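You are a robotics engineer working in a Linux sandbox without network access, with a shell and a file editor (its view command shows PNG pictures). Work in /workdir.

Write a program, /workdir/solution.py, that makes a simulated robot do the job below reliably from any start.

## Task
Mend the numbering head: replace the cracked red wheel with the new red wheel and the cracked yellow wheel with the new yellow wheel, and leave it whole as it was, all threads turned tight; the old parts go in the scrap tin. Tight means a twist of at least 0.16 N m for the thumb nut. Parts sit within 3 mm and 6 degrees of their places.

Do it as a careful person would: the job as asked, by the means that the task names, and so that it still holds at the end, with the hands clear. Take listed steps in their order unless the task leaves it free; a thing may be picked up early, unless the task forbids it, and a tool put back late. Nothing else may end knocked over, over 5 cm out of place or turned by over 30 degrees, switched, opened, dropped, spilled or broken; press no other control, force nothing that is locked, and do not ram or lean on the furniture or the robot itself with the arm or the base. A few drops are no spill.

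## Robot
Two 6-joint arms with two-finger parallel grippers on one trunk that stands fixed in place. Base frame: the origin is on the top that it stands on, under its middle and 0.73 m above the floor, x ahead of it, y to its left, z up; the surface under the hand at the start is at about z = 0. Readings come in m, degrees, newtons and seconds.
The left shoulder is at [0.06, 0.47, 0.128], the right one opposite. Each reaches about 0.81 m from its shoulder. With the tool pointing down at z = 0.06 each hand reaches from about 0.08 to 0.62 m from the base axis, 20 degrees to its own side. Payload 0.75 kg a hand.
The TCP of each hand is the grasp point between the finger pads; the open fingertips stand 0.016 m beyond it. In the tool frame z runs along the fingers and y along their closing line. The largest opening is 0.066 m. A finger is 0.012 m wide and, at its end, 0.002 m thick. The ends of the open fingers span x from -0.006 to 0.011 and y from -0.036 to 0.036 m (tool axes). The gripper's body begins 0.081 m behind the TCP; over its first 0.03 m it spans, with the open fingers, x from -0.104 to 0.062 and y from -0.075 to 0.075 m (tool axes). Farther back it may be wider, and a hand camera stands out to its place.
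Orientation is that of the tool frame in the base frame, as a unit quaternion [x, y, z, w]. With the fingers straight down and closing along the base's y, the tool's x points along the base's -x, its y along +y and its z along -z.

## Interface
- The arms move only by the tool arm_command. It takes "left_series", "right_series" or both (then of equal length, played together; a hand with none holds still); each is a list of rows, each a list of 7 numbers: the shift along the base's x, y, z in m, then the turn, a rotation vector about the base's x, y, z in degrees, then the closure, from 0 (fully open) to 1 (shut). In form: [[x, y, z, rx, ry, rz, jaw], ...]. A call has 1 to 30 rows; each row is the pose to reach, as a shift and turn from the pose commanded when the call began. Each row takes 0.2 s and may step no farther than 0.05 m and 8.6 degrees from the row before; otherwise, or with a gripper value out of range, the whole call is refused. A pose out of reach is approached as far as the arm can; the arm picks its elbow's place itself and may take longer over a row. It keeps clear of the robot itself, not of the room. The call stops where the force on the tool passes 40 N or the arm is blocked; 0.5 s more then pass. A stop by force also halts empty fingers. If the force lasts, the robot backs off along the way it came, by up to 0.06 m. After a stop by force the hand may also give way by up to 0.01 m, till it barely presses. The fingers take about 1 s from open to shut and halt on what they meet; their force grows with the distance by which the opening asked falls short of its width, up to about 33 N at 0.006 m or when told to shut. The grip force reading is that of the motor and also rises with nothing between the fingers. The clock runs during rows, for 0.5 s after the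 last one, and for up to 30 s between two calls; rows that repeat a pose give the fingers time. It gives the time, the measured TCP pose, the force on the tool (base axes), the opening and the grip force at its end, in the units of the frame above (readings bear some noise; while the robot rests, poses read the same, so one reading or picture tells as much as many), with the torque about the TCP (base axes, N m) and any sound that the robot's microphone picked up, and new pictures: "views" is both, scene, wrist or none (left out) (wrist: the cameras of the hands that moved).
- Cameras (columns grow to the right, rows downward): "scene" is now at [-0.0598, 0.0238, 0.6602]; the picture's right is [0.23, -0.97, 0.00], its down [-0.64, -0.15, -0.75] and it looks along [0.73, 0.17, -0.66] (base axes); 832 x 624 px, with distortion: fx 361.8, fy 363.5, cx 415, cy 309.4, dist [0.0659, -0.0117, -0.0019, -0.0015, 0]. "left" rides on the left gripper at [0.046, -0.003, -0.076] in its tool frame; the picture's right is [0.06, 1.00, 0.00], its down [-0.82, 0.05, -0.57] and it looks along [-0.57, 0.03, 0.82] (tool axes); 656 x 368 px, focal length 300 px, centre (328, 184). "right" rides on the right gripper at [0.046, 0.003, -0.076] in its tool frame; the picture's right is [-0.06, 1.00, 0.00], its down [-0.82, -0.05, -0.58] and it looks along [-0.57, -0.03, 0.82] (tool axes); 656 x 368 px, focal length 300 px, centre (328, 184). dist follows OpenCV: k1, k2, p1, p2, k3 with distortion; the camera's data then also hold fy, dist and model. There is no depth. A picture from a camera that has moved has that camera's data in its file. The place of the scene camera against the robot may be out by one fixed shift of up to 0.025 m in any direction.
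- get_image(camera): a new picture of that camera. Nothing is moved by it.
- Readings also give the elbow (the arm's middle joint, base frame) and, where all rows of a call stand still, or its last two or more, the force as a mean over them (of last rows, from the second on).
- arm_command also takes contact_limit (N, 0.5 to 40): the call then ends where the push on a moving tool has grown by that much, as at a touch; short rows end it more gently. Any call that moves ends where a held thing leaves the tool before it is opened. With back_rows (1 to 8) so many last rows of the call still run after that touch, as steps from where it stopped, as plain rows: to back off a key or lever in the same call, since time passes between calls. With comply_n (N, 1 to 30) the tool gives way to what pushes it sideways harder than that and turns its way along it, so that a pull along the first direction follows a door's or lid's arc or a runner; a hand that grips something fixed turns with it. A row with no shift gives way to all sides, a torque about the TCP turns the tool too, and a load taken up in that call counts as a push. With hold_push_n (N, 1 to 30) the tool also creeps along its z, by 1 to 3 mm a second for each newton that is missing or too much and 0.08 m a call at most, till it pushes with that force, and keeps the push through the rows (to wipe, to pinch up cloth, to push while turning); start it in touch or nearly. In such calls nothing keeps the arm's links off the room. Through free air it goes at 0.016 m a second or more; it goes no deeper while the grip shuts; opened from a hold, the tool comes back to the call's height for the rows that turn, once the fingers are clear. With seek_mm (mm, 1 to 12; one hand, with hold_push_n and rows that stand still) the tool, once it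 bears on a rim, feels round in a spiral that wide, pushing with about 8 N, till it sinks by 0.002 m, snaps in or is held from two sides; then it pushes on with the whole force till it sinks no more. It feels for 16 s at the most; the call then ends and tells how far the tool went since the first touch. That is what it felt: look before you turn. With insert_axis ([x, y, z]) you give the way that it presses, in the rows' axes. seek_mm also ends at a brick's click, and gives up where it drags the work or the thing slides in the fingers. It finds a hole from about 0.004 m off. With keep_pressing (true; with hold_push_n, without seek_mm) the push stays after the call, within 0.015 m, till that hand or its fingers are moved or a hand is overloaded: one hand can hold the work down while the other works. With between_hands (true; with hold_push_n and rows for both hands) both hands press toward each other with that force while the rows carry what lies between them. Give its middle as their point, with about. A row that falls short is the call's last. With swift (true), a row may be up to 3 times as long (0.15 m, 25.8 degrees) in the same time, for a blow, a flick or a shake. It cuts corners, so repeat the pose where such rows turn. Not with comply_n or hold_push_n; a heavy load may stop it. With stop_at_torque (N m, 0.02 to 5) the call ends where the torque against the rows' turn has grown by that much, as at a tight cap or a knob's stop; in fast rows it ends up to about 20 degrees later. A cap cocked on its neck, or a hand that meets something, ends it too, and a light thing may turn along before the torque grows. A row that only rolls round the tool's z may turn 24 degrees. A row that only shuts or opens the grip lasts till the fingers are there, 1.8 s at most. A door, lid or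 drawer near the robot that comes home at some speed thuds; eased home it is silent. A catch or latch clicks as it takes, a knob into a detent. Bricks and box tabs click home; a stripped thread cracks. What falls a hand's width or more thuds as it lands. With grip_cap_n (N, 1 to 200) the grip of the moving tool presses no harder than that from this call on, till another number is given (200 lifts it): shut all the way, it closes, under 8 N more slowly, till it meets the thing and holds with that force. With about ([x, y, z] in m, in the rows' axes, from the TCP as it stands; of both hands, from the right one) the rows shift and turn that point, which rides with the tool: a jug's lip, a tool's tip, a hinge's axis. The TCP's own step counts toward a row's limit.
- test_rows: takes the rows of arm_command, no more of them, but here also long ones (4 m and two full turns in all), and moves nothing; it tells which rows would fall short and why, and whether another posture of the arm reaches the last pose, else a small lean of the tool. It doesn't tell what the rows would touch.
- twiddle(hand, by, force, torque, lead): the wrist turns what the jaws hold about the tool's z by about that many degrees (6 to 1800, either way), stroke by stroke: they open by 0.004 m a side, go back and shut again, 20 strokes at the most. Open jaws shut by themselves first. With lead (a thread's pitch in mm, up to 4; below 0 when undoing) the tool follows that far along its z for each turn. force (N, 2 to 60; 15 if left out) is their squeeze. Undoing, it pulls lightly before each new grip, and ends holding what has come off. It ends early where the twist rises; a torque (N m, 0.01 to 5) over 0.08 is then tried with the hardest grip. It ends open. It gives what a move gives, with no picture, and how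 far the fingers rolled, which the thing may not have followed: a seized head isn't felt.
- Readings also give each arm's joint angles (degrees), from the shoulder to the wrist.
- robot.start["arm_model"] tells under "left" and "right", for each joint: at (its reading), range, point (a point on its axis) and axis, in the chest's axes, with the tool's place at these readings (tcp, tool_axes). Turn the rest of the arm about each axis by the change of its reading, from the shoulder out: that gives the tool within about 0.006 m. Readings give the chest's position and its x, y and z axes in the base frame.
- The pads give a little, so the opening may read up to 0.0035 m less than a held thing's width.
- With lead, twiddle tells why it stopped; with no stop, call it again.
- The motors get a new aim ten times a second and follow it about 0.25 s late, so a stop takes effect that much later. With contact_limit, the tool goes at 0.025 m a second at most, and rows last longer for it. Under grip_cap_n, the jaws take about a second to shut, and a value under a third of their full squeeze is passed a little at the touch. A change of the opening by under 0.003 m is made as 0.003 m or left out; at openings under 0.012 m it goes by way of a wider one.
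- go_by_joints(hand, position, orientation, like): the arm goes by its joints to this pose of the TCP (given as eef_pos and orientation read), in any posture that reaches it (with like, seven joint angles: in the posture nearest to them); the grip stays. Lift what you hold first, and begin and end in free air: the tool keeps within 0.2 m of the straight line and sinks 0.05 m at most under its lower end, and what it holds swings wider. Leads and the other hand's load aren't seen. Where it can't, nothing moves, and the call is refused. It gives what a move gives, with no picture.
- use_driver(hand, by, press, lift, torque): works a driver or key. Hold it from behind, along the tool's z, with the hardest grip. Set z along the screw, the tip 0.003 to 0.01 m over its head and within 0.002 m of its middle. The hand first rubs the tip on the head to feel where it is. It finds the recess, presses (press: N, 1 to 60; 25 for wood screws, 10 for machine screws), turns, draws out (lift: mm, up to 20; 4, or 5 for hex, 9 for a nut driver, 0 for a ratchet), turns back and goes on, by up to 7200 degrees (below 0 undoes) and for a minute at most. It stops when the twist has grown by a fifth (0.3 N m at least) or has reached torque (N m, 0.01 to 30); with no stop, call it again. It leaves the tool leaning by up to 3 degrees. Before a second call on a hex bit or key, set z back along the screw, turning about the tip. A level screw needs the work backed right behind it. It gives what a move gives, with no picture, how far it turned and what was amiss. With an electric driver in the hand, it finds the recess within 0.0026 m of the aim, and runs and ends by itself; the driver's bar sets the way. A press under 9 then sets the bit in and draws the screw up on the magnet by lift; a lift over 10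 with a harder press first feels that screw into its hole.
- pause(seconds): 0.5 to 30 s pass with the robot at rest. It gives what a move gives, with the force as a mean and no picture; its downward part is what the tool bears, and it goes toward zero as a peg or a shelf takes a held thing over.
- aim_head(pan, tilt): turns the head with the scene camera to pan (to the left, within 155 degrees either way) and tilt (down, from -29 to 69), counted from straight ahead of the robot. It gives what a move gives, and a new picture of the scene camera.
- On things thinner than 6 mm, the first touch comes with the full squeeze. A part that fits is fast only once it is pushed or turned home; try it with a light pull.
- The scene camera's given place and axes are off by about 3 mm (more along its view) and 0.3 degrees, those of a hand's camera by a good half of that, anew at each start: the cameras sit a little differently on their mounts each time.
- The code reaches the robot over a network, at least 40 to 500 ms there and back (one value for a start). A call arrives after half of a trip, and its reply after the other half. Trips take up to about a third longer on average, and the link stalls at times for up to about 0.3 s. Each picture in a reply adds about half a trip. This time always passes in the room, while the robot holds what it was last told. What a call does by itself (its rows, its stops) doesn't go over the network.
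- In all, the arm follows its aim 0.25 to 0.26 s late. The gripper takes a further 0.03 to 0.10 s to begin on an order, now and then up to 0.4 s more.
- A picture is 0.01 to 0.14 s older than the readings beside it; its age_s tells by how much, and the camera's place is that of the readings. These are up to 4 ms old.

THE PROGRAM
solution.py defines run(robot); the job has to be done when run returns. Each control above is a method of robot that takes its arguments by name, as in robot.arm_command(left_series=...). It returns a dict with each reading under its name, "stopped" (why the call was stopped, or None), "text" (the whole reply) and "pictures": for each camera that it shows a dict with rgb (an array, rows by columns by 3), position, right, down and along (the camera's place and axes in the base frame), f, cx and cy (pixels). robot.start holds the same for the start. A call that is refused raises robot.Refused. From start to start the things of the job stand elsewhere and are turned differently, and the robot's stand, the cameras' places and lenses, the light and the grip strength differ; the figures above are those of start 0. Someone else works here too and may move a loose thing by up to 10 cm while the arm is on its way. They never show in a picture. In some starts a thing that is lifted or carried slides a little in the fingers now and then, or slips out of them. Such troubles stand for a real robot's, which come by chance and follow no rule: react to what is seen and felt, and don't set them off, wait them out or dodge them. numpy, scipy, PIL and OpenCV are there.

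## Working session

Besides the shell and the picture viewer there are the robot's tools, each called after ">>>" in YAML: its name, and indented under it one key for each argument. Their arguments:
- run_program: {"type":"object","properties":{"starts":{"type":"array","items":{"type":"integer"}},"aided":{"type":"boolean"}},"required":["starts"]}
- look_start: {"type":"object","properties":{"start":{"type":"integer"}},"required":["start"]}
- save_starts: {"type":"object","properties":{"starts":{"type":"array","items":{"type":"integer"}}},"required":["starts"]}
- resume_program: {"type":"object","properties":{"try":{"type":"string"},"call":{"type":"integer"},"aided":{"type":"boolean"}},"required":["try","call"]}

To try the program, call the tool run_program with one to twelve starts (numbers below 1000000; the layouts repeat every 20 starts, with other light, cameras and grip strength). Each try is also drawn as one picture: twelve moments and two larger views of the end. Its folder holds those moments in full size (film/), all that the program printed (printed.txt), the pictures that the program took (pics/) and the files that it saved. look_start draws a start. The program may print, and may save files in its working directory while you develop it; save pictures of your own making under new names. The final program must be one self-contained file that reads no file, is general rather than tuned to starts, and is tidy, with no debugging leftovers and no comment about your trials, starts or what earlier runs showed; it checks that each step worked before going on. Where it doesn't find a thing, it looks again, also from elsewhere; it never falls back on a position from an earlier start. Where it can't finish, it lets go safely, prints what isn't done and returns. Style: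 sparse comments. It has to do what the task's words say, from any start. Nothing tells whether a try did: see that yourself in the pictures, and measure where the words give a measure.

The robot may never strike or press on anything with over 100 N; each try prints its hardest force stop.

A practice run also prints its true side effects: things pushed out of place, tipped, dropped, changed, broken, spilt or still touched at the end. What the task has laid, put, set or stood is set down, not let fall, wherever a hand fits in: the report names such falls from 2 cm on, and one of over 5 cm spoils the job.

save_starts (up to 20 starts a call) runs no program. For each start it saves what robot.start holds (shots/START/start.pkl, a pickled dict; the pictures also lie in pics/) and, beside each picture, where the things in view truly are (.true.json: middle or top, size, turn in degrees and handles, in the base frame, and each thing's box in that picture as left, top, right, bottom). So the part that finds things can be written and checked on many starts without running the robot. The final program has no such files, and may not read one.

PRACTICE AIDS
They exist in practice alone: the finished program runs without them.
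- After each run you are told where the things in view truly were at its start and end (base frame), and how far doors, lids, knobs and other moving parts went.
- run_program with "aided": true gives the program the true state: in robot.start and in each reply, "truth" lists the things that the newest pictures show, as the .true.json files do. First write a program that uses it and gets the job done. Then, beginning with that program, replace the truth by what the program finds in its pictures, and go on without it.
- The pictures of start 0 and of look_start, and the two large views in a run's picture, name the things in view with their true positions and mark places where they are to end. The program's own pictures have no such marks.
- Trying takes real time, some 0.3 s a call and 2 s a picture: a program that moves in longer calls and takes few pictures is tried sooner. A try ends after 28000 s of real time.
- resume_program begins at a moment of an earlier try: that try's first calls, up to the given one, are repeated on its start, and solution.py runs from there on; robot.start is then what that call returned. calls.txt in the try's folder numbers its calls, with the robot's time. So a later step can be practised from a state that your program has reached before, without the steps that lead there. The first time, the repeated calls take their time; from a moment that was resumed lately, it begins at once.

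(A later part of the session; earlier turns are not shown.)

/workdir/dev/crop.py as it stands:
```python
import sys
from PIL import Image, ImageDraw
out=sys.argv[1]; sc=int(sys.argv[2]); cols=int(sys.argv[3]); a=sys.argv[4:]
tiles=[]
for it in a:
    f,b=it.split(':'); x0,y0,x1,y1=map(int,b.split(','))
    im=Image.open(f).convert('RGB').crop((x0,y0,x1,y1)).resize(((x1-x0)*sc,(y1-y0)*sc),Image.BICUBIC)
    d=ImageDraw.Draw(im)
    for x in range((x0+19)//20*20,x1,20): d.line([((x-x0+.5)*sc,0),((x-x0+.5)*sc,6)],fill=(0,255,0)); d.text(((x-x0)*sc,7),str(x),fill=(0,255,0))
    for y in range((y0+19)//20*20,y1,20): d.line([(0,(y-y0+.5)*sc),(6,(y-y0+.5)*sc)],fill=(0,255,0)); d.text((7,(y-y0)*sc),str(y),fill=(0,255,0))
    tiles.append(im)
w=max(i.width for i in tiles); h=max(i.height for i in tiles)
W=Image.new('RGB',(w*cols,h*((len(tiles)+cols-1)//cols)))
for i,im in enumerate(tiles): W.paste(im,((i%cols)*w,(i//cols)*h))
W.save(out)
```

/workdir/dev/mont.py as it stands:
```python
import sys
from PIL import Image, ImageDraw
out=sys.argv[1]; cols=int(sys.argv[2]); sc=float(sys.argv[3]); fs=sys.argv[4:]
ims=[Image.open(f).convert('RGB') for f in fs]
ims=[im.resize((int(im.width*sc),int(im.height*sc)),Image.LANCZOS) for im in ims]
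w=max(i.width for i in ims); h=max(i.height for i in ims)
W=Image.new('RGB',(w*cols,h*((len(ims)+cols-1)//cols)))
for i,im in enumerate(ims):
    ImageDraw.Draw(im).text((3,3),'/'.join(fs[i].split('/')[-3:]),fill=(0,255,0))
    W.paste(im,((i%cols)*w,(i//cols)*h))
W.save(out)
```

```bash
cd /workdir; cat dev/a1.py | head -90; cat runs/009_start1/calls.txt | cut -c1-220 | tail -30; cat shots/0/pics/000_scene.true.json | head -c 3000
```

```text
JOINTS = [0, 1, 3, 4, 5, 6]
DOWN = np.diag([-1.0, 1.0, -1.0])

def yawed(a):
    return rot([0, 0, a])

class Chain:
    def __init__(self, model, chest):
        self.at = np.array(model['at'])[JOINTS]
        self.range = np.array(model['range'])[JOINTS]
        self.points = apply(chest, np.array(model['point'])[JOINTS])
        axes = np.array(model['axis'])[JOINTS] @ chest[:3, :3].T
        self.axes = axes / np.linalg.norm(axes, axis=1, keepdims=True)
        self.home = chest @ pose(model['tcp'], Rotation.from_matrix(np.array(model['tool_axes']).T).as_matrix())
    def forward(self, q):
        T, axes, points = np.eye(4), [], []
        for a, p, R in zip(self.axes, self.points, rot(self.axes * (q - self.at)[:, None])):
            axes.append(T[:3, :3] @ a); points.append(apply(T, p))
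            T = T @ pose(p - R @ p, R)
        T = T @ self.home
        return T, np.vstack([np.radians(np.cross(axes, T[:3, 3] - points)).T, np.transpose(axes)])
    def solve(self, goal, q):
        for _ in range(40):
            T, J = self.forward(q)
            e = np.r_[goal[:3, 3] - T[:3, 3], rotvec(goal[:3, :3] @ T[:3, :3].T)]
            step = np.linalg.solve(J, e)
            q = q + step / max(1, np.abs(step).max() / 15)
            if np.abs(step).max() < 1e-3:
                return q
        return None

class Arm:
    def __init__(self, robot, side):
        self.robot, self.side = robot, side
        start = robot.start
        chest = pose(start['chest position'], np.array(start['chest axes']).T)
        self.chain = Chain(start['arm_model'][side], chest)
        self.note(start)
        self.aim = self.read.copy()
        self.jaw = 0.0
        self.band = np.array([0.3, 0.7, 0.5, 0.05, 0.05, 0.3])
        self.sag = np.zeros(6)
        self.lean = np.zeros(6)
    def note(self, reply):
        self.reply = reply
        get = lambda k: reply[self.side + '_' + k]
        self.read = pose(get('eef_pos'), Rotation.from_quat(get('orientation')).as_matrix())
        q = np.array(get('joint angles'))[JOINTS]
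        self.q = self.chain.solve(self.read, q)
        self.width = get('gripper_width')
        self.force = np.array(get('contact_force'))
    def send(self, aims, jaw=None, **opts):
        self.jaw = self.jaw if jaw is None else jaw
        for i in range(0, len(aims), 30):
            rows = [[*(T[:3, 3] - self.aim[:3, 3]).tolist(), *rotvec(T[:3, :3] @ self.aim[:3, :3].T).tolist(), self.jaw] for T in aims[i:i + 30]]
            self.note(self.robot.arm_command(**{self.side + '_series': rows}, **opts))
            self.aim = aims[i:i + 30][-1]
    def glide(self, goal, step=0.03, learn=True, rest=0, **opts):
        d = goal[:3, 3] - self.read[:3, 3]
        w = rotvec(goal[:3, :3] @ self.read[:3, :3].T)
        n = math.ceil(max(np.linalg.norm(d) / step, np.linalg.norm(w) / 6, 1e-6))
        q0 = q = self.q
        aims = []
        for k in range(1, n + 1):
            nxt = self.chain.solve(pose(self.read[:3, 3] + d * k / n, rot(w * k / n) @ self.read[:3, :3]), q)
            self.lean = np.where(np.abs(nxt - q) > 0.03, np.sign(nxt - q), self.lean)
            if k == 1:
                aims.append(self.chain.forward(q + self.sag + self.lean * self.band)[0])
            q = nxt
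            aims.append(self.chain.forward(q + self.sag + self.lean * self.band)[0])
        self.send(aims + aims[-1:] * rest, **opts)
        if learn:
            moved = (self.q - q0) * self.lean > 0.04
            self.sag = np.where(moved, self.sag + q - self.q, self.sag + (q - self.q) * ((q - self.q) * self.lean > 0))
    def off(self, goal):
        return np.r_[(self.read[:3, 3] - goal[:3, 3]) / MM, rotvec(self.read[:3, :3] @ goal[:3, :3].T)]
    def look(self):
        r = self.robot.get_image(camera=self.side)
        return r
9 11.1 s get_image
10 12.2 s arm_command
11 12.4 s get_image
12 13.5 s arm_command
13 14.4 s arm_command
14 15.3 s arm_command
15 16.2 s arm_command
16 17.1 s arm_command
17 18.0 s arm_command
18 18.9 s arm_command
19 19.7 s arm_command
20 20.6 s arm_command
21 20.8 s get_image
22 67.7 s twiddle
23 67.9 s get_image
24 106.8 s twiddle
25 107.0 s get_image
26 146.8 s twiddle
27 146.9 s get_image
28 172.9 s twiddle
29 173.1 s get_image
30 207.3 s twiddle
31 207.5 s get_image
32 266.2 s twiddle
33 266.4 s get_image
34 301.9 s twiddle
35 302.1 s get_image
36 336.3 s twiddle
37 336.4 s get_image
38 336.7 s get_image
{"time_s": 0.0, "things": [{"name": "white wheel", "centre": [0.35, 0.026, 0.047], "size": [0.04, 0.042, 0.013], "yaw": -95.0, "tilt": 0, "foot_top_z": [0.04, 0.053], "box": [446, 415, 468, 428]}, {"name": "red wheel", "centre": [0.379, 0.148, 0.018], "size": [0.04, 0.042, 0.013], "yaw": -86.0, "tilt": 0, "foot_top_z": [0.011, 0.025], "box": [390, 391, 410, 411]}, {"name": "blue wheel", "centre": [0.35, 0.026, 0.073], "size": [0.04, 0.042, 0.013], "yaw": -95.0, "tilt": 0, "foot_top_z": [0.066, 0.08], "box": [447, 410, 468, 420]}, {"name": "yellow wheel", "centre": [0.493, 0.319, 0.018], "size": [0.04, 0.042, 0.013], "yaw": 40.0, "tilt":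 0, "foot_top_z": [0.011, 0.025], "box": [335, 339, 353, 356]}, {"name": "end plate", "centre": [0.35, 0.019, 0.098], "size": [0.061, 0.044, 0.01], "yaw": -95.0, "tilt": 0, "foot_top_z": [0.093, 0.103], "box": [444, 386, 483, 418]}, {"name": "thumb nut", "centre": [0.35, 0.026, 0.111], "size": [0.027, 0.026, 0.014], "yaw": -95.0, "tilt": 0, "foot_top_z": [0.104, 0.118], "box": [452, 388, 467, 404]}, {"name": "cracked red wheel", "centre": [0.35, 0.026, 0.06], "size": [0.04, 0.042, 0.013], "yaw": -95.0, "tilt": 0, "foot_top_z": [0.053, 0.067], "box": [446, 411, 468, 424]}, {"name": "cracked yellow wheel", "centre": [0.35, 0.026, 0.086], "size": [0.04, 0.042, 0.013], "yaw": -95.0, "tilt": 0, "foot_top_z": [0.08, 0.093], "box": [449, 410, 464, 416]}, {"name": "scrap tin", "top": [0.386, -0.185, 0.015], "size": [0.111, 0.08], "yaw": -95.0}, {"name": "scrap tin", "centre": [0.386, -0.185, 0.022], "size": [0.121, 0.089, 0.022], "yaw": -95.0, "tilt": 0, "foot_top_z": [0.011, 0.033], "box": [534, 402, 607, 463]}, {"name": "service block", "centre": [0.35, 0.026, 0.063], "size": [0.115, 0.082, 0.103], "yaw": -95.0, "tilt": 0, "foot_top_z": [0.011, 0.114], "box": [423, 394, 490, 453]}, {"name": "grey baize board", "centre": [0.35, 0.026, 0.005], "size": [0.692, 0.268, 0.012], "yaw": -95.0, "tilt": 0, "foot_top_z": [0.0, 0.011], "box": [262, 341, 670, 581]}, {"name": "leaflet", "centre": [0.594, -0.156, 0.131], "size": [0.415, 0.19, 0.262], "yaw": -91.0, "tilt": 0, "foot_top_z": [0.0, 0.262], "box": [454, 235, 676, 409]}, {"name": "sleeve heat sealer bar", "centre": [0.628, 0.228, 0.096], "handles": [[0.63, 0.228, 0.116]], "moves": "turns", "axis": [-0.09, -1.0, 0.0], "pivot": [0.69, 0.223, 0.066], "now": -0.0, "shut_open": [0.0, 24.0], "box": [371, 286, 435, 299]}, {"name": "sleeve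 heat sealer", "centre": [0.617, 0.229, 0.038], "size": [0.22, 0.175, 0.076], "yaw": -95.0, "tilt": 0, "foot_top_z": [0.0, 0.076], "box": [341, 290, 444, 355]}, {"name": "library seal press lever", "centre": [0.339, 0.484, 0.132], "handles": [[0.314, 0.486, 0.167]], "moves": "turns", "axis": [-0.09, -1.0, 0.0], "pivot": [0.396, 0.479, 0.09], "now": -0.0, "shut_open": [0.0, 26.0], "box": [200, 341, 252, 362]}]}
```

View /workdir/start0/pics/000_scene.png

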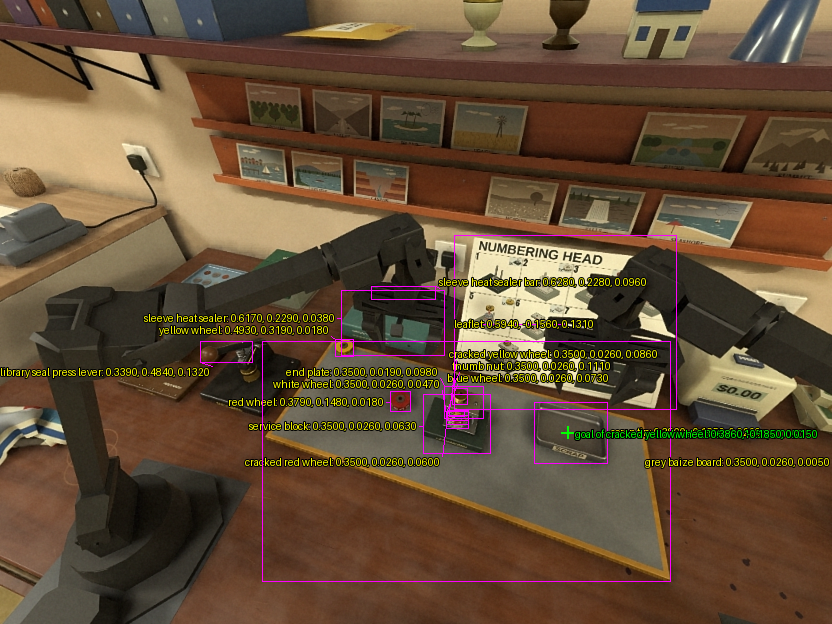

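```bash
cd /workdir; python dev/mont.py pics/m.png 2 1 runs/002_start0/pics/0{09,10,12,16,18,19}_left.png; cat runs/009_start1/printed.txt | cut -c1-420
```

```text
mount [-0.46  1.8   1.26] 0.1163747697391209
  fix q 0.73 dR [-0.03 -0.73 -0.89] dp [-2.34 -2.72 -0.52]
  fix q 0.75 dR [ 0.18 -0.48 -1.66] dp [-1.42 -2.57 -1.25]
  fix q 0.73 dR [ 0.2  -0.67 -1.85] dp [-1.75 -2.48 -0.75]
  fix q 0.72 dR [ 0.64 -0.54 -1.79] dp [-1.65 -1.75 -0.18]
at nut t 20.6 p [341.25 148.45 118.82] tilt [  0.04   0.4  -68.94] F [ 0.3  0.4 -0.7] Tq [-0.04, -0.01, 0.0] w 0.04 0.0 None []
tw t 67.7 p [340.25 149.55 121.52] tilt [  0.05   0.66 -70.43] F [ 0.32 -0.05 -0.67] Tq [-0.07, -0.01, -0.01] w 0.0413 0.0 None [('fingers rolled', -360.0), ('strokes', 5)]
    [('thumb nut', [0.341, 0.149, 0.108], -107.0, 0), ('service block', [0.341, 0.149, 0.058], -87.0, 0), ('end plate', [0.342, 0.142, 0.094], -87.0, 0)]
t: 67.7
left_eef_pos: [0.3419, 0.1513, 0.1217]
left_orientation: [0.564, 0.826, -0.007, -0.006]
left_contact_force: [-0.7, 1.3, 0.5]
left_mean force: [0.32, -0.05, -0.67]
left_wrist_torque: [-0.07, -0.01, -0.01]
left_gripper_width: 0.0413
left_gripper_force: 0.0
left_joint angles: [48.1, 15.6, 0.0, 89.8, 1.0, 75.1, -20.9]
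left_elbow: [0.1518, 0.3669, 0.4011]
right_eef_pos: [0.3003, -0.3472, 0.2274]
right_orientation: [-0.001, 1.0, 0.005, -0.003]
right_contact_force: [0.2, 0.5, 0.0]
right_mean force: [0.05, 0.4, -0.1]
right_wrist_torque: [-0.02, -0.02, -0.03]
right_gripper_width: 0.0659
right_gripper_force: 0.0
right_joint angles: [26.6, -16.9, 0.0, 107.9, 0.7, 89.0, 26.4]
right_elbow: [0.0331, -0.484, 0.432]
chest position: [-0.0, -0.0001, 0.1281]
chest axes: [[1.0, 0.0, 0.0], [0.0, 1.0, 0.0], [0.0, 0.0, 1.0]]
head pan, tilt: [26.0, 55.7]
fingers rolled: -360.0
strokes: 5
tw t 106.8 p [339.25 152.25 118.12] tilt [ -0.57   0.56 -71.67] F [ 0.06 -0.25 -0.8 ] Tq [-0.04, 0.0, 0.0] w 0.039 0.1 None [('fingers rolled', -360.0), ('strokes', 4)]
    [('thumb nut', [0.341, 0.15, 0.109], -108.0, 0), ('service block', [0.341, 0.15, 0.058], -87.0, 0), ('end plate', [0.342, 0.142, 0.094], -87.0, 0)]
tw t 146.8 p [340.85 150.65 116.12] tilt [ -0.94   0.08 -72.98] F [ 0.92 -0.99  0.29] Tq [0.02, 0.02, 0.0] w 0.039 0.1 None [('fingers rolled', -360.0), ('strokes', 4)]
    [('thumb nut', [0.341, 0.15, 0.11], -109.0, 0), ('service block', [0.341, 0.15, 0.058], -87.0, 0), ('end plate', [0.341, 0.142, 0.094], -87.0, 0)]
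tw t 172.9 p [340.45 150.75 117.62] tilt [  0.62   0.75 106.19] F [ 0.17 -0.01  0.12] Tq [-0.05, -0.02, -0.04] w 0.039 0.0 None [('fingers rolled', -360.0), ('strokes', 3)]
    [('thumb nut', [0.341, 0.15, 0.112], -111.0, 0), ('service block', [0.341, 0.15, 0.058], -87.0, 0), ('end plate', [0.341, 0.142, 0.094], -87.0, 0)]
tw t 207.3 p [341.25 149.75 115.92] tilt [  0.77   1.   104.79] F [ 0.45 -0.43  0.24] Tq [0.0, -0.06, -0.01] w 0.0397 0.1 None [('fingers rolled', -360.0), ('strokes', 3)]
    [('thumb nut', [0.341, 0.15, 0.113], -112.0, 0), ('service block', [0.341, 0.15, 0.058], -87.0, 0), ('end plate', [0.341, 0.142, 0.094], -86.0, 1)]
tw t 266.2 p [338.95 148.35 120.82] tilt [  1.05   1.26 102.59] F [-0.12 -0.04  0.55] Tq [0.08, 0.02, -0.03] w 0.0656 0.1 None [('fingers rolled', -360.0), ('strokes', 3)]
    [('thumb nut', [0.339, 0.148, 0.113], -110.0, 0), ('service block', [0.339, 0.148, 0.058], -84.0, 0), ('end plate', [0.34, 0.14, 0.094], -85.0, 0)]
tw t 301.9 p [338.35 152.45 125.92] tilt [  2.75   0.97 101.7 ] F [-0.4   0.5  -0.27] Tq [-0.01, 0.03, -0.03] w 0.0392 0.0 None [('fingers rolled', -360.0), ('strokes', 3)]
    [('thumb nut', [0.339, 0.148, 0.113], -116.0, 0), ('service block', [0.339, 0.148, 0.058], -84.0, 0), ('end plate', [0.34, 0.14, 0.094], -85.0, 0)]
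tw t 336.3 p [338.85 147.95 121.52] tilt [ -1.18   1.37 -78.77] F [ 0.11 -0.69  1.74] Tq [0.02, -0.03, 0.03] w 0.007 28.2 the grip shut on nothing [('fingers rolled', -180.0), ('strokes', 2)]
    [('thumb nut', [0.45, 0.138, 0.019], 97.0, 90), ('service block', [0.339, 0.148, 0.058], -84.0, 0), ('end plate', [0.34, 0.14, 0.094], -84.0, 0)]
t: 336.3
left_eef_pos: [0.3405, 0.1497, 0.1217]
left_orientation: [0.622, 0.782, -0.017, -0.011]
left_contact_force: [0.7, -0.4, 1.6]
left_mean force: [0.11, -0.69, 1.74]
left_wrist_torque: [0.02, -0.03, 0.03]
left_gripper_width: 0.007
left_gripper_force: 28.2
left_joint angles: [47.7, 15.9, 0.0, 89.4, 2.3, 75.7, -29.9]
left_elbow: [0.1539, 0.367, 0.4001]
right_eef_pos: [0.3003, -0.3473, 0.2274]
right_orientation: [-0.001, 1.0, 0.005, -0.003]
right_contact_force: [0.4, 0.0, 0.2]
right_mean force: [0.25, 0.46, -0.28]
right_wrist_torque: [-0.02, -0.03, -0.01]
right_gripper_width: 0.0659
right_gripper_force: 0.0
right_joint angles: [26.6, -16.9, 0.0, 107.9, 0.7, 89.0, 26.4]
right_elbow: [0.0331, -0.484, 0.432]
chest position: [-0.0, -0.0001, 0.1281]
chest axes: [[1.0, 0.0, 0.0], [0.0, 1.0, 0.0], [0.0, 0.0, 1.0]]
head pan, tilt: [26.0, 55.7]
fingers rolled: -180.0
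strokes: 2
stopped: the grip shut on nothing
```

View /workdir/pics/m.png

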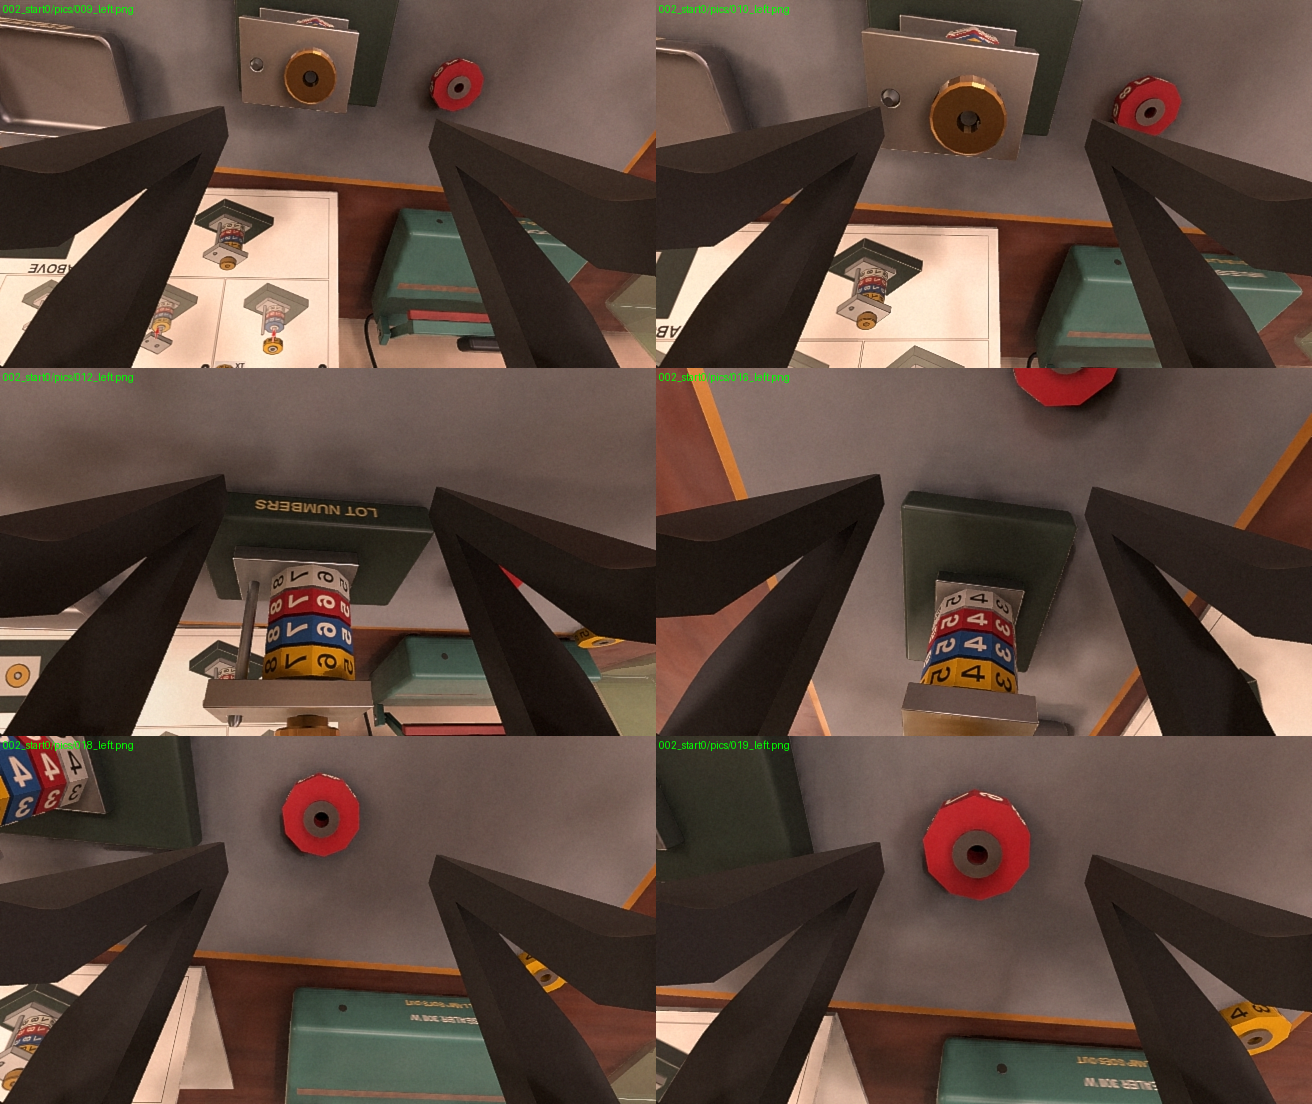

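```bash
cd /workdir; ls -l --time-style=full-iso runs/009_start1 runs/009_start1/pics | head -50; ls -ld --time-style=full-iso runs/* solution.py; nproc; cat runs/009_start1/pics/*scene.json | head -c 900
```

```text
runs/009_start1:
total 1364
-rw-r--r-- 1 agent agent     776 1970-01-01 00:00:00.000000000 +0000 calls.txt
drwxr-xr-x 2 agent agent    4096 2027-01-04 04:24:47.640466422 +0000 film
-rw-r--r-- 1 agent agent 1356438 1970-01-01 00:00:00.000000000 +0000 film.png
drwxr-xr-x 2 agent agent    4096 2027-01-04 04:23:31.654036440 +0000 pics
-rw-r--r-- 1 agent agent    4820 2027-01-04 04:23:29.792463576 +0000 printed.txt
-rw-r--r-- 1 agent agent   13501 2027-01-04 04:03:21.321786802 +0000 solution.py

runs/009_start1/pics:
total 8204
-rw-r--r-- 1 agent agent    196 1970-01-01 00:00:00.000000000 +0000 000_left.json
-rw-r--r-- 1 agent agent 306508 1970-01-01 00:00:00.000000000 +0000 000_left.png
-rw-r--r-- 1 agent agent    199 1970-01-01 00:00:00.000000000 +0000 000_right.json
-rw-r--r-- 1 agent agent 294574 1970-01-01 00:00:00.000000000 +0000 000_right.png
-rw-r--r-- 1 agent agent    279 1970-01-01 00:00:00.000000000 +0000 000_scene.json
-rw-r--r-- 1 agent agent 661534 1970-01-01 00:00:00.000000000 +0000 000_scene.png
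-rw-r--r-- 1 agent agent    200 1970-01-01 00:00:00.000000000 +0000 005_left.json
-rw-r--r-- 1 agent agent 320912 1970-01-01 00:00:00.000000000 +0000 005_left.png
-rw-r--r-- 1 agent agent    200 1970-01-01 00:00:00.000000000 +0000 006_left.json
-rw-r--r-- 1 agent agent 317461 1970-01-01 00:00:00.000000000 +0000 006_left.png
-rw-r--r-- 1 agent agent    199 1970-01-01 00:00:00.000000000 +0000 011_left.json
-rw-r--r-- 1 agent agent 309907 1970-01-01 00:00:00.000000000 +0000 011_left.png
-rw-r--r-- 1 agent agent    198 1970-01-01 00:00:00.000000000 +0000 013_left.json
-rw-r--r-- 1 agent agent 311375 1970-01-01 00:00:00.000000000 +0000 013_left.png
-rw-r--r-- 1 agent agent    194 1970-01-01 00:00:00.000000000 +0000 024_left.json
-rw-r--r-- 1 agent agent 309987 1970-01-01 00:00:00.000000000 +0000 024_left.png
-rw-r--r-- 1 agent agent    278 1970-01-01 00:00:00.000000000 +0000 027_scene.json
-rw-r--r-- 1 agent agent 649324 1970-01-01 00:00:00.000000000 +0000 027_scene.png
-rw-r--r-- 1 agent agent    278 1970-01-01 00:00:00.000000000 +0000 030_scene.json
-rw-r--r-- 1 agent agent 646574 1970-01-01 00:00:00.000000000 +0000 030_scene.png
-rw-r--r-- 1 agent agent    278 1970-01-01 00:00:00.000000000 +0000 033_scene.json
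-rw-r--r-- 1 agent agent 646824 1970-01-01 00:00:00.000000000 +0000 033_scene.png
-rw-r--r-- 1 agent agent    278 1970-01-01 00:00:00.000000000 +0000 036_scene.json
-rw-r--r-- 1 agent agent 646883 1970-01-01 00:00:00.000000000 +0000 036_scene.png
-rw-r--r-- 1 agent agent    279 1970-01-01 00:00:00.000000000 +0000 039_scene.json
-rw-r--r-- 1 agent agent 646372 1970-01-01 00:00:00.000000000 +0000 039_scene.png
-rw-r--r-- 1 agent agent    278 1970-01-01 00:00:00.000000000 +0000 042_scene.json
-rw-r--r-- 1 agent agent 646555 1970-01-01 00:00:00.000000000 +0000 042_scene.png
-rw-r--r-- 1 agent agent    278 1970-01-01 00:00:00.000000000 +0000 045_scene.json
-rw-r--r-- 1 agent agent 646392 1970-01-01 00:00:00.000000000 +0000 045_scene.png
-rw-r--r-- 1 agent agent    279 1970-01-01 00:00:00.000000000 +0000 048_scene.json
-rw-r--r-- 1 agent agent 646264 1970-01-01 00:00:00.000000000 +0000 048_scene.png
-rw-r--r-- 1 agent agent    199 1970-01-01 00:00:00.000000000 +0000 049_left.json
-rw-r--r-- 1 agent agent 300106 1970-01-01 00:00:00.000000000 +0000 049_left.png
drwxr-xr-x 4 agent agent  4096 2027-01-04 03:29:08.120344365 +0000 runs/002_start0
drwxr-xr-x 4 agent agent  4096 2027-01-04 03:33:23.284353691 +0000 runs/003_start0
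drwxr-xr-x 4 agent agent  4096 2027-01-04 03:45:30.736380279 +0000 runs/005_start0
drwxr-xr-x 4 agent agent  4096 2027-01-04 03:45:25.048380071 +0000 runs/005_start1
drwxr-xr-x 4 agent agent  4096 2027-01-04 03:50:27.276391117 +0000 runs/006_start1
drwxr-xr-x 4 agent agent  4096 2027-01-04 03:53:13.960397209 +0000 runs/007_start1
drwxr-xr-x 4 agent agent  4096 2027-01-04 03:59:52.076411760 +0000 runs/008_start0
drwxr-xr-x 4 agent agent  4096 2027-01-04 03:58:32.444408850 +0000 runs/008_start1
drwxr-xr-x 4 agent agent  4096 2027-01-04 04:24:47.648466422 +0000 runs/009_start1
-rw-r--r-- 1 agent agent 13501 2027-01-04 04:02:58.495488692 +0000 solution.py
2
{"position": [-0.0831, 0.0375, 0.6361], "right": [0.4383, -0.8988, 0.0], "down": [-0.7421, -0.3619, -0.5642], "along": [0.5071, 0.2473, -0.8257], "f": 375.9, "cx": 415.0, "cy": 309.4, "fy": 377.7, "dist": [0.0659, -0.0117, -0.0019, -0.0015, 0], "model": "radial", "age_s": 0.048}{"position": [-0.0831, 0.0375, 0.6361], "right": [0.4384, -0.8988, 0.0], "down": [-0.7421, -0.362, -0.5642], "along": [0.5071, 0.2473, -0.8257], "f": 375.9, "cx": 415.0, "cy": 309.4, "fy": 377.7, "dist": [0.0659, -0.0117, -0.0019, -0.0015, 0], "model": "radial", "age_s": 0.053}{"position": [-0.0831, 0.0375, 0.6361], "right": [0.4384, -0.8988, 0.0], "down": [-0.7421, -0.362, -0.5642], "along": [0.5071, 0.2473, -0.8257], "f": 375.9, "cx": 415.0, "cy": 309.4, "fy": 377.7, "dist": [0.0659, -0.0117, -0.0019, -0.0015, 0], "model": "radial", "age_s": 0.056}{"position": [-0.0831, 0.0375, 0.6361], "right": [0.4384, -0.8988
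```

```bash
cd /workdir; python - <<'E'
import json
for k in range(20):
    d=json.load(open(f'shots/{k}/pics/000_scene.true.json'))['things']
    for c in ('left','right'):
        d+=json.load(open(f'shots/{k}/pics/000_{c}.true.json'))['things']
    g=lambda n:next((t for t in d if t['name']==n and 'centre' in t),None)
    b=g('service block')
    print(k,b['centre'][:2],b['yaw'],b['size'][0],*[(g(n)['centre'],g(n)['yaw'],g(n)['tilt']) if g(n) else None for n in('red wheel','yellow wheel')],g('scrap tin') and g('scrap tin')['centre'][:2],g('thumb nut') and (g('thumb nut')['yaw']-b['yaw']), [g(n) and g(n)['yaw']-b['yaw'] for n in ('white wheel','cracked red wheel','blue wheel','cracked yellow wheel')])
E
```

```text
0 [0.35, 0.026] -95.0 0.115 ([0.379, 0.148, 0.018], -86.0, 0) ([0.493, 0.319, 0.018], 40.0, 0) [0.386, -0.185] 0.0 [0.0, 0.0, 0.0, 0.0]
1 [0.341, 0.149] -87.0 0.116 ([0.378, 0.26, 0.013], -123.0, 0) ([0.333, 0.478, 0.013], 148.0, 0) [0.401, -0.05] 0.0 [0.0, 0.0, 0.0, 0.0]
2 [0.325, 0.067] -85.0 0.111 ([0.299, 0.217, 0.012], -121.0, 0) ([0.304, 0.402, 0.011], -169.0, 35) None 0.0 [0.0, 0.0, 0.0, 0.0]
3 [0.325, -0.016] -97.0 0.114 ([0.346, 0.096, 0.012], -132.0, 0) ([0.41, 0.283, 0.012], 18.0, 0) [0.354, -0.223] 0.0 [0.0, 0.0, 0.0, 0.0]
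4 [0.362, 0.107] -97.0 0.119 ([0.476, 0.186, 0.018], -60.0, 0) ([0.45, 0.39, 0.018], 134.0, 0) [0.391, -0.094] 0.0 [0.0, 0.0, 0.0, 0.0]
5 [0.322, 0.088] -85.0 0.118 ([0.388, 0.194, 0.013], 175.0, 0) ([0.244, 0.368, 0.013], 71.0, 0) None 0.0 [0.0, 0.0, 0.0, 0.0]Traceback (most recent call last):
  File "<stdin>", line 8, in <module>
TypeError: 'NoneType' object is not subscriptable
```

```bash
cd /workdir; for r in runs/*; do echo $r $(stat -c '%y' $r/solution.py | cut -c12-19) $(stat -c '%y' $r/printed.txt | cut -c12-19) $(stat -c '%y' $r/film | cut -c12-19) $(tail -1 $r/calls.txt) pics $(ls $r/pics/*.png | wc -l); done; ps aux | head -20; free -g
```

```text
runs/002_start0 03:28:36 03:29:02 03:29:08 15 29.0 s arm_command pics 17
runs/003_start0 03:31:46 03:33:16 03:33:23 121 122.5 s arm_command pics 3
runs/005_start0 03:44:35 03:45:25 03:45:30 52 65.3 s get_image pics 10
runs/005_start1 03:44:42 03:45:19 03:45:25 44 51.2 s arm_command pics 3
runs/006_start1 03:46:18 03:46:18 03:50:27 265 329.4 s arm_command pics 3
runs/007_start1 03:51:44 03:53:07 03:53:13 61 114.0 s arm_command pics 3
runs/008_start0 03:54:10 03:59:35 03:59:52 241 290.3 s arm_command pics 3
runs/008_start1 03:54:11 03:58:23 03:58:32 241 295.7 s arm_command pics 3
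runs/009_start1 04:03:21 04:23:29 04:24:47 38 336.7 s get_image pics 17
USER       PID %CPU %MEM    VSZ   RSS TTY      STAT START   TIME COMMAND
root         1  0.2  0.3  64780 12776 ?        S<Ll 03:16   0:12 /process_api --firecracker-init --addr 0.0.0.0:2024 --max-ws-buffer-size 32768 --block-local-connections --log-vsock-port 5002 --control-vsock-port 5001 --listen-vsock-port 2024 --tcp-readiness-only --auth-required
root         2  0.0  0.0      0     0 ?        S    03:16   0:00 [kthreadd]
root         3  0.0  0.0      0     0 ?        S    03:16   0:00 [pool_workqueue_release]
root         4  0.0  0.0      0     0 ?        I<   03:16   0:00 [kworker/R-rcu_gp]
root         5  0.0  0.0      0     0 ?        I<   03:16   0:00 [kworker/R-sync_wq]
root         6  0.0  0.0      0     0 ?        I<   03:16   0:00 [kworker/R-kvfree_rcu_reclaim]
root         7  0.0  0.0      0     0 ?        I<   03:16   0:00 [kworker/R-slub_flushwq]
root         8  0.0  0.0      0     0 ?        I<   03:16   0:00 [kworker/R-netns]
root        10  0.0  0.0      0     0 ?        I<   03:16   0:00 [kworker/0:0H-kblockd]
root        11  0.0  0.0      0     0 ?        I    03:16   0:00 [kworker/0:1-events]
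root        12  0.0  0.0      0     0 ?        I    03:16   0:00 [kworker/u8:0-events_unbound]
root        13  0.0  0.0      0     0 ?        I<   03:16   0:00 [kworker/R-mm_percpu_wq]
root        14  0.0  0.0      0     0 ?        S    03:16   0:00 [ksoftirqd/0]
root        15  0.0  0.0      0     0 ?        I    03:16   0:00 [rcu_preempt]
root        16  0.0  0.0      0     0 ?        S    03:16   0:00 [rcu_exp_par_gp_kthread_worker/0]
root        17  0.0  0.0      0     0 ?        S    03:16   0:00 [rcu_exp_gp_kthread_worker]
root        18  0.0  0.0      0     0 ?        S    03:16   0:00 [migration/0]
root        19  0.0  0.0      0     0 ?        I<   03:16   0:00 [kworker/R-vmap_drain]
root        20  0.0  0.0      0     0 ?        I<   03:16   0:00 [kworker/R-vmap_drain_helpers]
               total        used        free      shared  buff/cache   available
Mem:               3           0           3           0           0           3
Swap:              0           0           0
```

```bash
cd /workdir; python - <<'E'
import json,pickle,numpy as np
st=pickle.load(open('shots/0/start.pkl','rb'))
print(st.keys()); print(st['arm_model']['left']['range'],st['arm_model']['right']['range']); print(st['arm_model']['left']['point'],st['arm_model']['left']['axis'],st['arm_model']['right']['axis'])
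names={}
for k in range(20):
    st=pickle.load(open(f'shots/{k}/start.pkl','rb'))
    d=[]
    for c in ('scene','left','right'):
        d+=json.load(open(f'shots/{k}/pics/000_{c}.true.json'))['things']
    g=lambda n:next((t for t in d if t['name']==n and 'centre' in t),None)
    b=g('service block') or g('grey baize board')
    print(k,b['centre'][:2],b['yaw'],*[(g(n)['centre'][:2],g(n)['tilt']) if g(n) else None for n in('red wheel','yellow wheel')],g('scrap tin') and g('scrap tin')['centre'][:2],np.round(st['left_eef_pos'],2),np.round(st['right_eef_pos'],2))
    for t in d:
        if 'foot_top_z' in t: names.setdefault(t['name'],[]).append(t['centre'][:2]+[t['foot_top_z'][1]])
for n,v in names.items(): print(n,np.min(v,0),np.max(v,0))
E
python dev/crop.py pics/m.png 4 3 runs/002_start0/pics/019_left.png:250,40,400,180 runs/002_start0/pics/010_left.png:200,20,400,170 runs/002_start0/pics/012_left.png:200,170,400,368
```

```text
dict_keys(['stopped', 'text', 't', 'left_eef_pos', 'left_orientation', 'left_contact_force', 'left_wrist_torque', 'left_gripper_width', 'left_gripper_force', 'left_joint angles', 'left_elbow', 'right_eef_pos', 'right_orientation', 'right_contact_force', 'right_wrist_torque', 'right_gripper_width', 'right_gripper_force', 'right_joint angles', 'right_elbow', 'chest position', 'chest axes', 'head pan, tilt', 'pictures', 'arm_model'])
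[[-175.0, 175.0], [-104.0, 70.0], [0.0, 0.0], [2.0, 178.0], [-175.0, 175.0], [-105.0, 126.0], [-175.0, 175.0]] [[-175.0, 175.0], [-104.0, 70.0], [0.0, 0.0], [2.0, 178.0], [-175.0, 175.0], [-105.0, 126.0], [-175.0, 175.0]]
[[0.06, 0.47, -0.048], [0.06, 0.47, 0.0], [0.06, 0.47, 0.0], [0.1529, 0.3502, 0.2657], [0.2746, 0.1934, 0.2906], [0.3354, 0.115, 0.3031], [0.3338, 0.117, 0.1984]] [[0.0, 0.0, -1.0], [0.7901, 0.6129, 0.0], [0.0, 0.0, 0.0], [0.7901, 0.6129, 0.0], [-0.6082, 0.784, -0.1247], [0.7902, 0.6129, -0.0005], [0.0149, -0.0184, 0.9997]] [[0.0, 0.0, 1.0], [-0.7762, 0.6305, 0.0], [0.0, 0.0, 0.0], [-0.7762, 0.6305, 0.0], [0.629, 0.7743, 0.0694], [-0.7764, 0.6303, 0.0036], [-0.016, -0.014, -0.9998]]
0 [0.35, 0.026] -95.0 ([0.379, 0.148], 0) ([0.493, 0.319], 0) [0.386, -0.185] [0.33 0.12 0.23] [ 0.32 -0.15  0.23]
1 [0.341, 0.149] -87.0 ([0.378, 0.26], 0) ([0.333, 0.478], 0) [0.401, -0.05] [0.36 0.39 0.26] [0.29 0.   0.23]
2 [0.325, 0.067] -85.0 ([0.299, 0.217], 0) ([0.304, 0.402], 35) None [0.31 0.16 0.22] [ 0.39 -0.47  0.21]
3 [0.325, -0.016] -97.0 ([0.346, 0.096], 0) ([0.41, 0.283], 0) [0.354, -0.223] [0.34 0.1  0.26] [ 0.31 -0.17  0.23]
4 [0.362, 0.107] -97.0 ([0.476, 0.186], 0) ([0.45, 0.39], 0) [0.391, -0.094] [0.29 0.2  0.3 ] [ 0.35 -0.05  0.23]
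5 [0.322, 0.088] -85.0 ([0.388, 0.194], 0) ([0.244, 0.368], 0) None [0.34 0.24 0.23] [ 0.39 -0.47  0.22]Traceback (most recent call last):
  File "<stdin>", line 12, in <module>
TypeError: 'NoneType' object is not subscriptable
```

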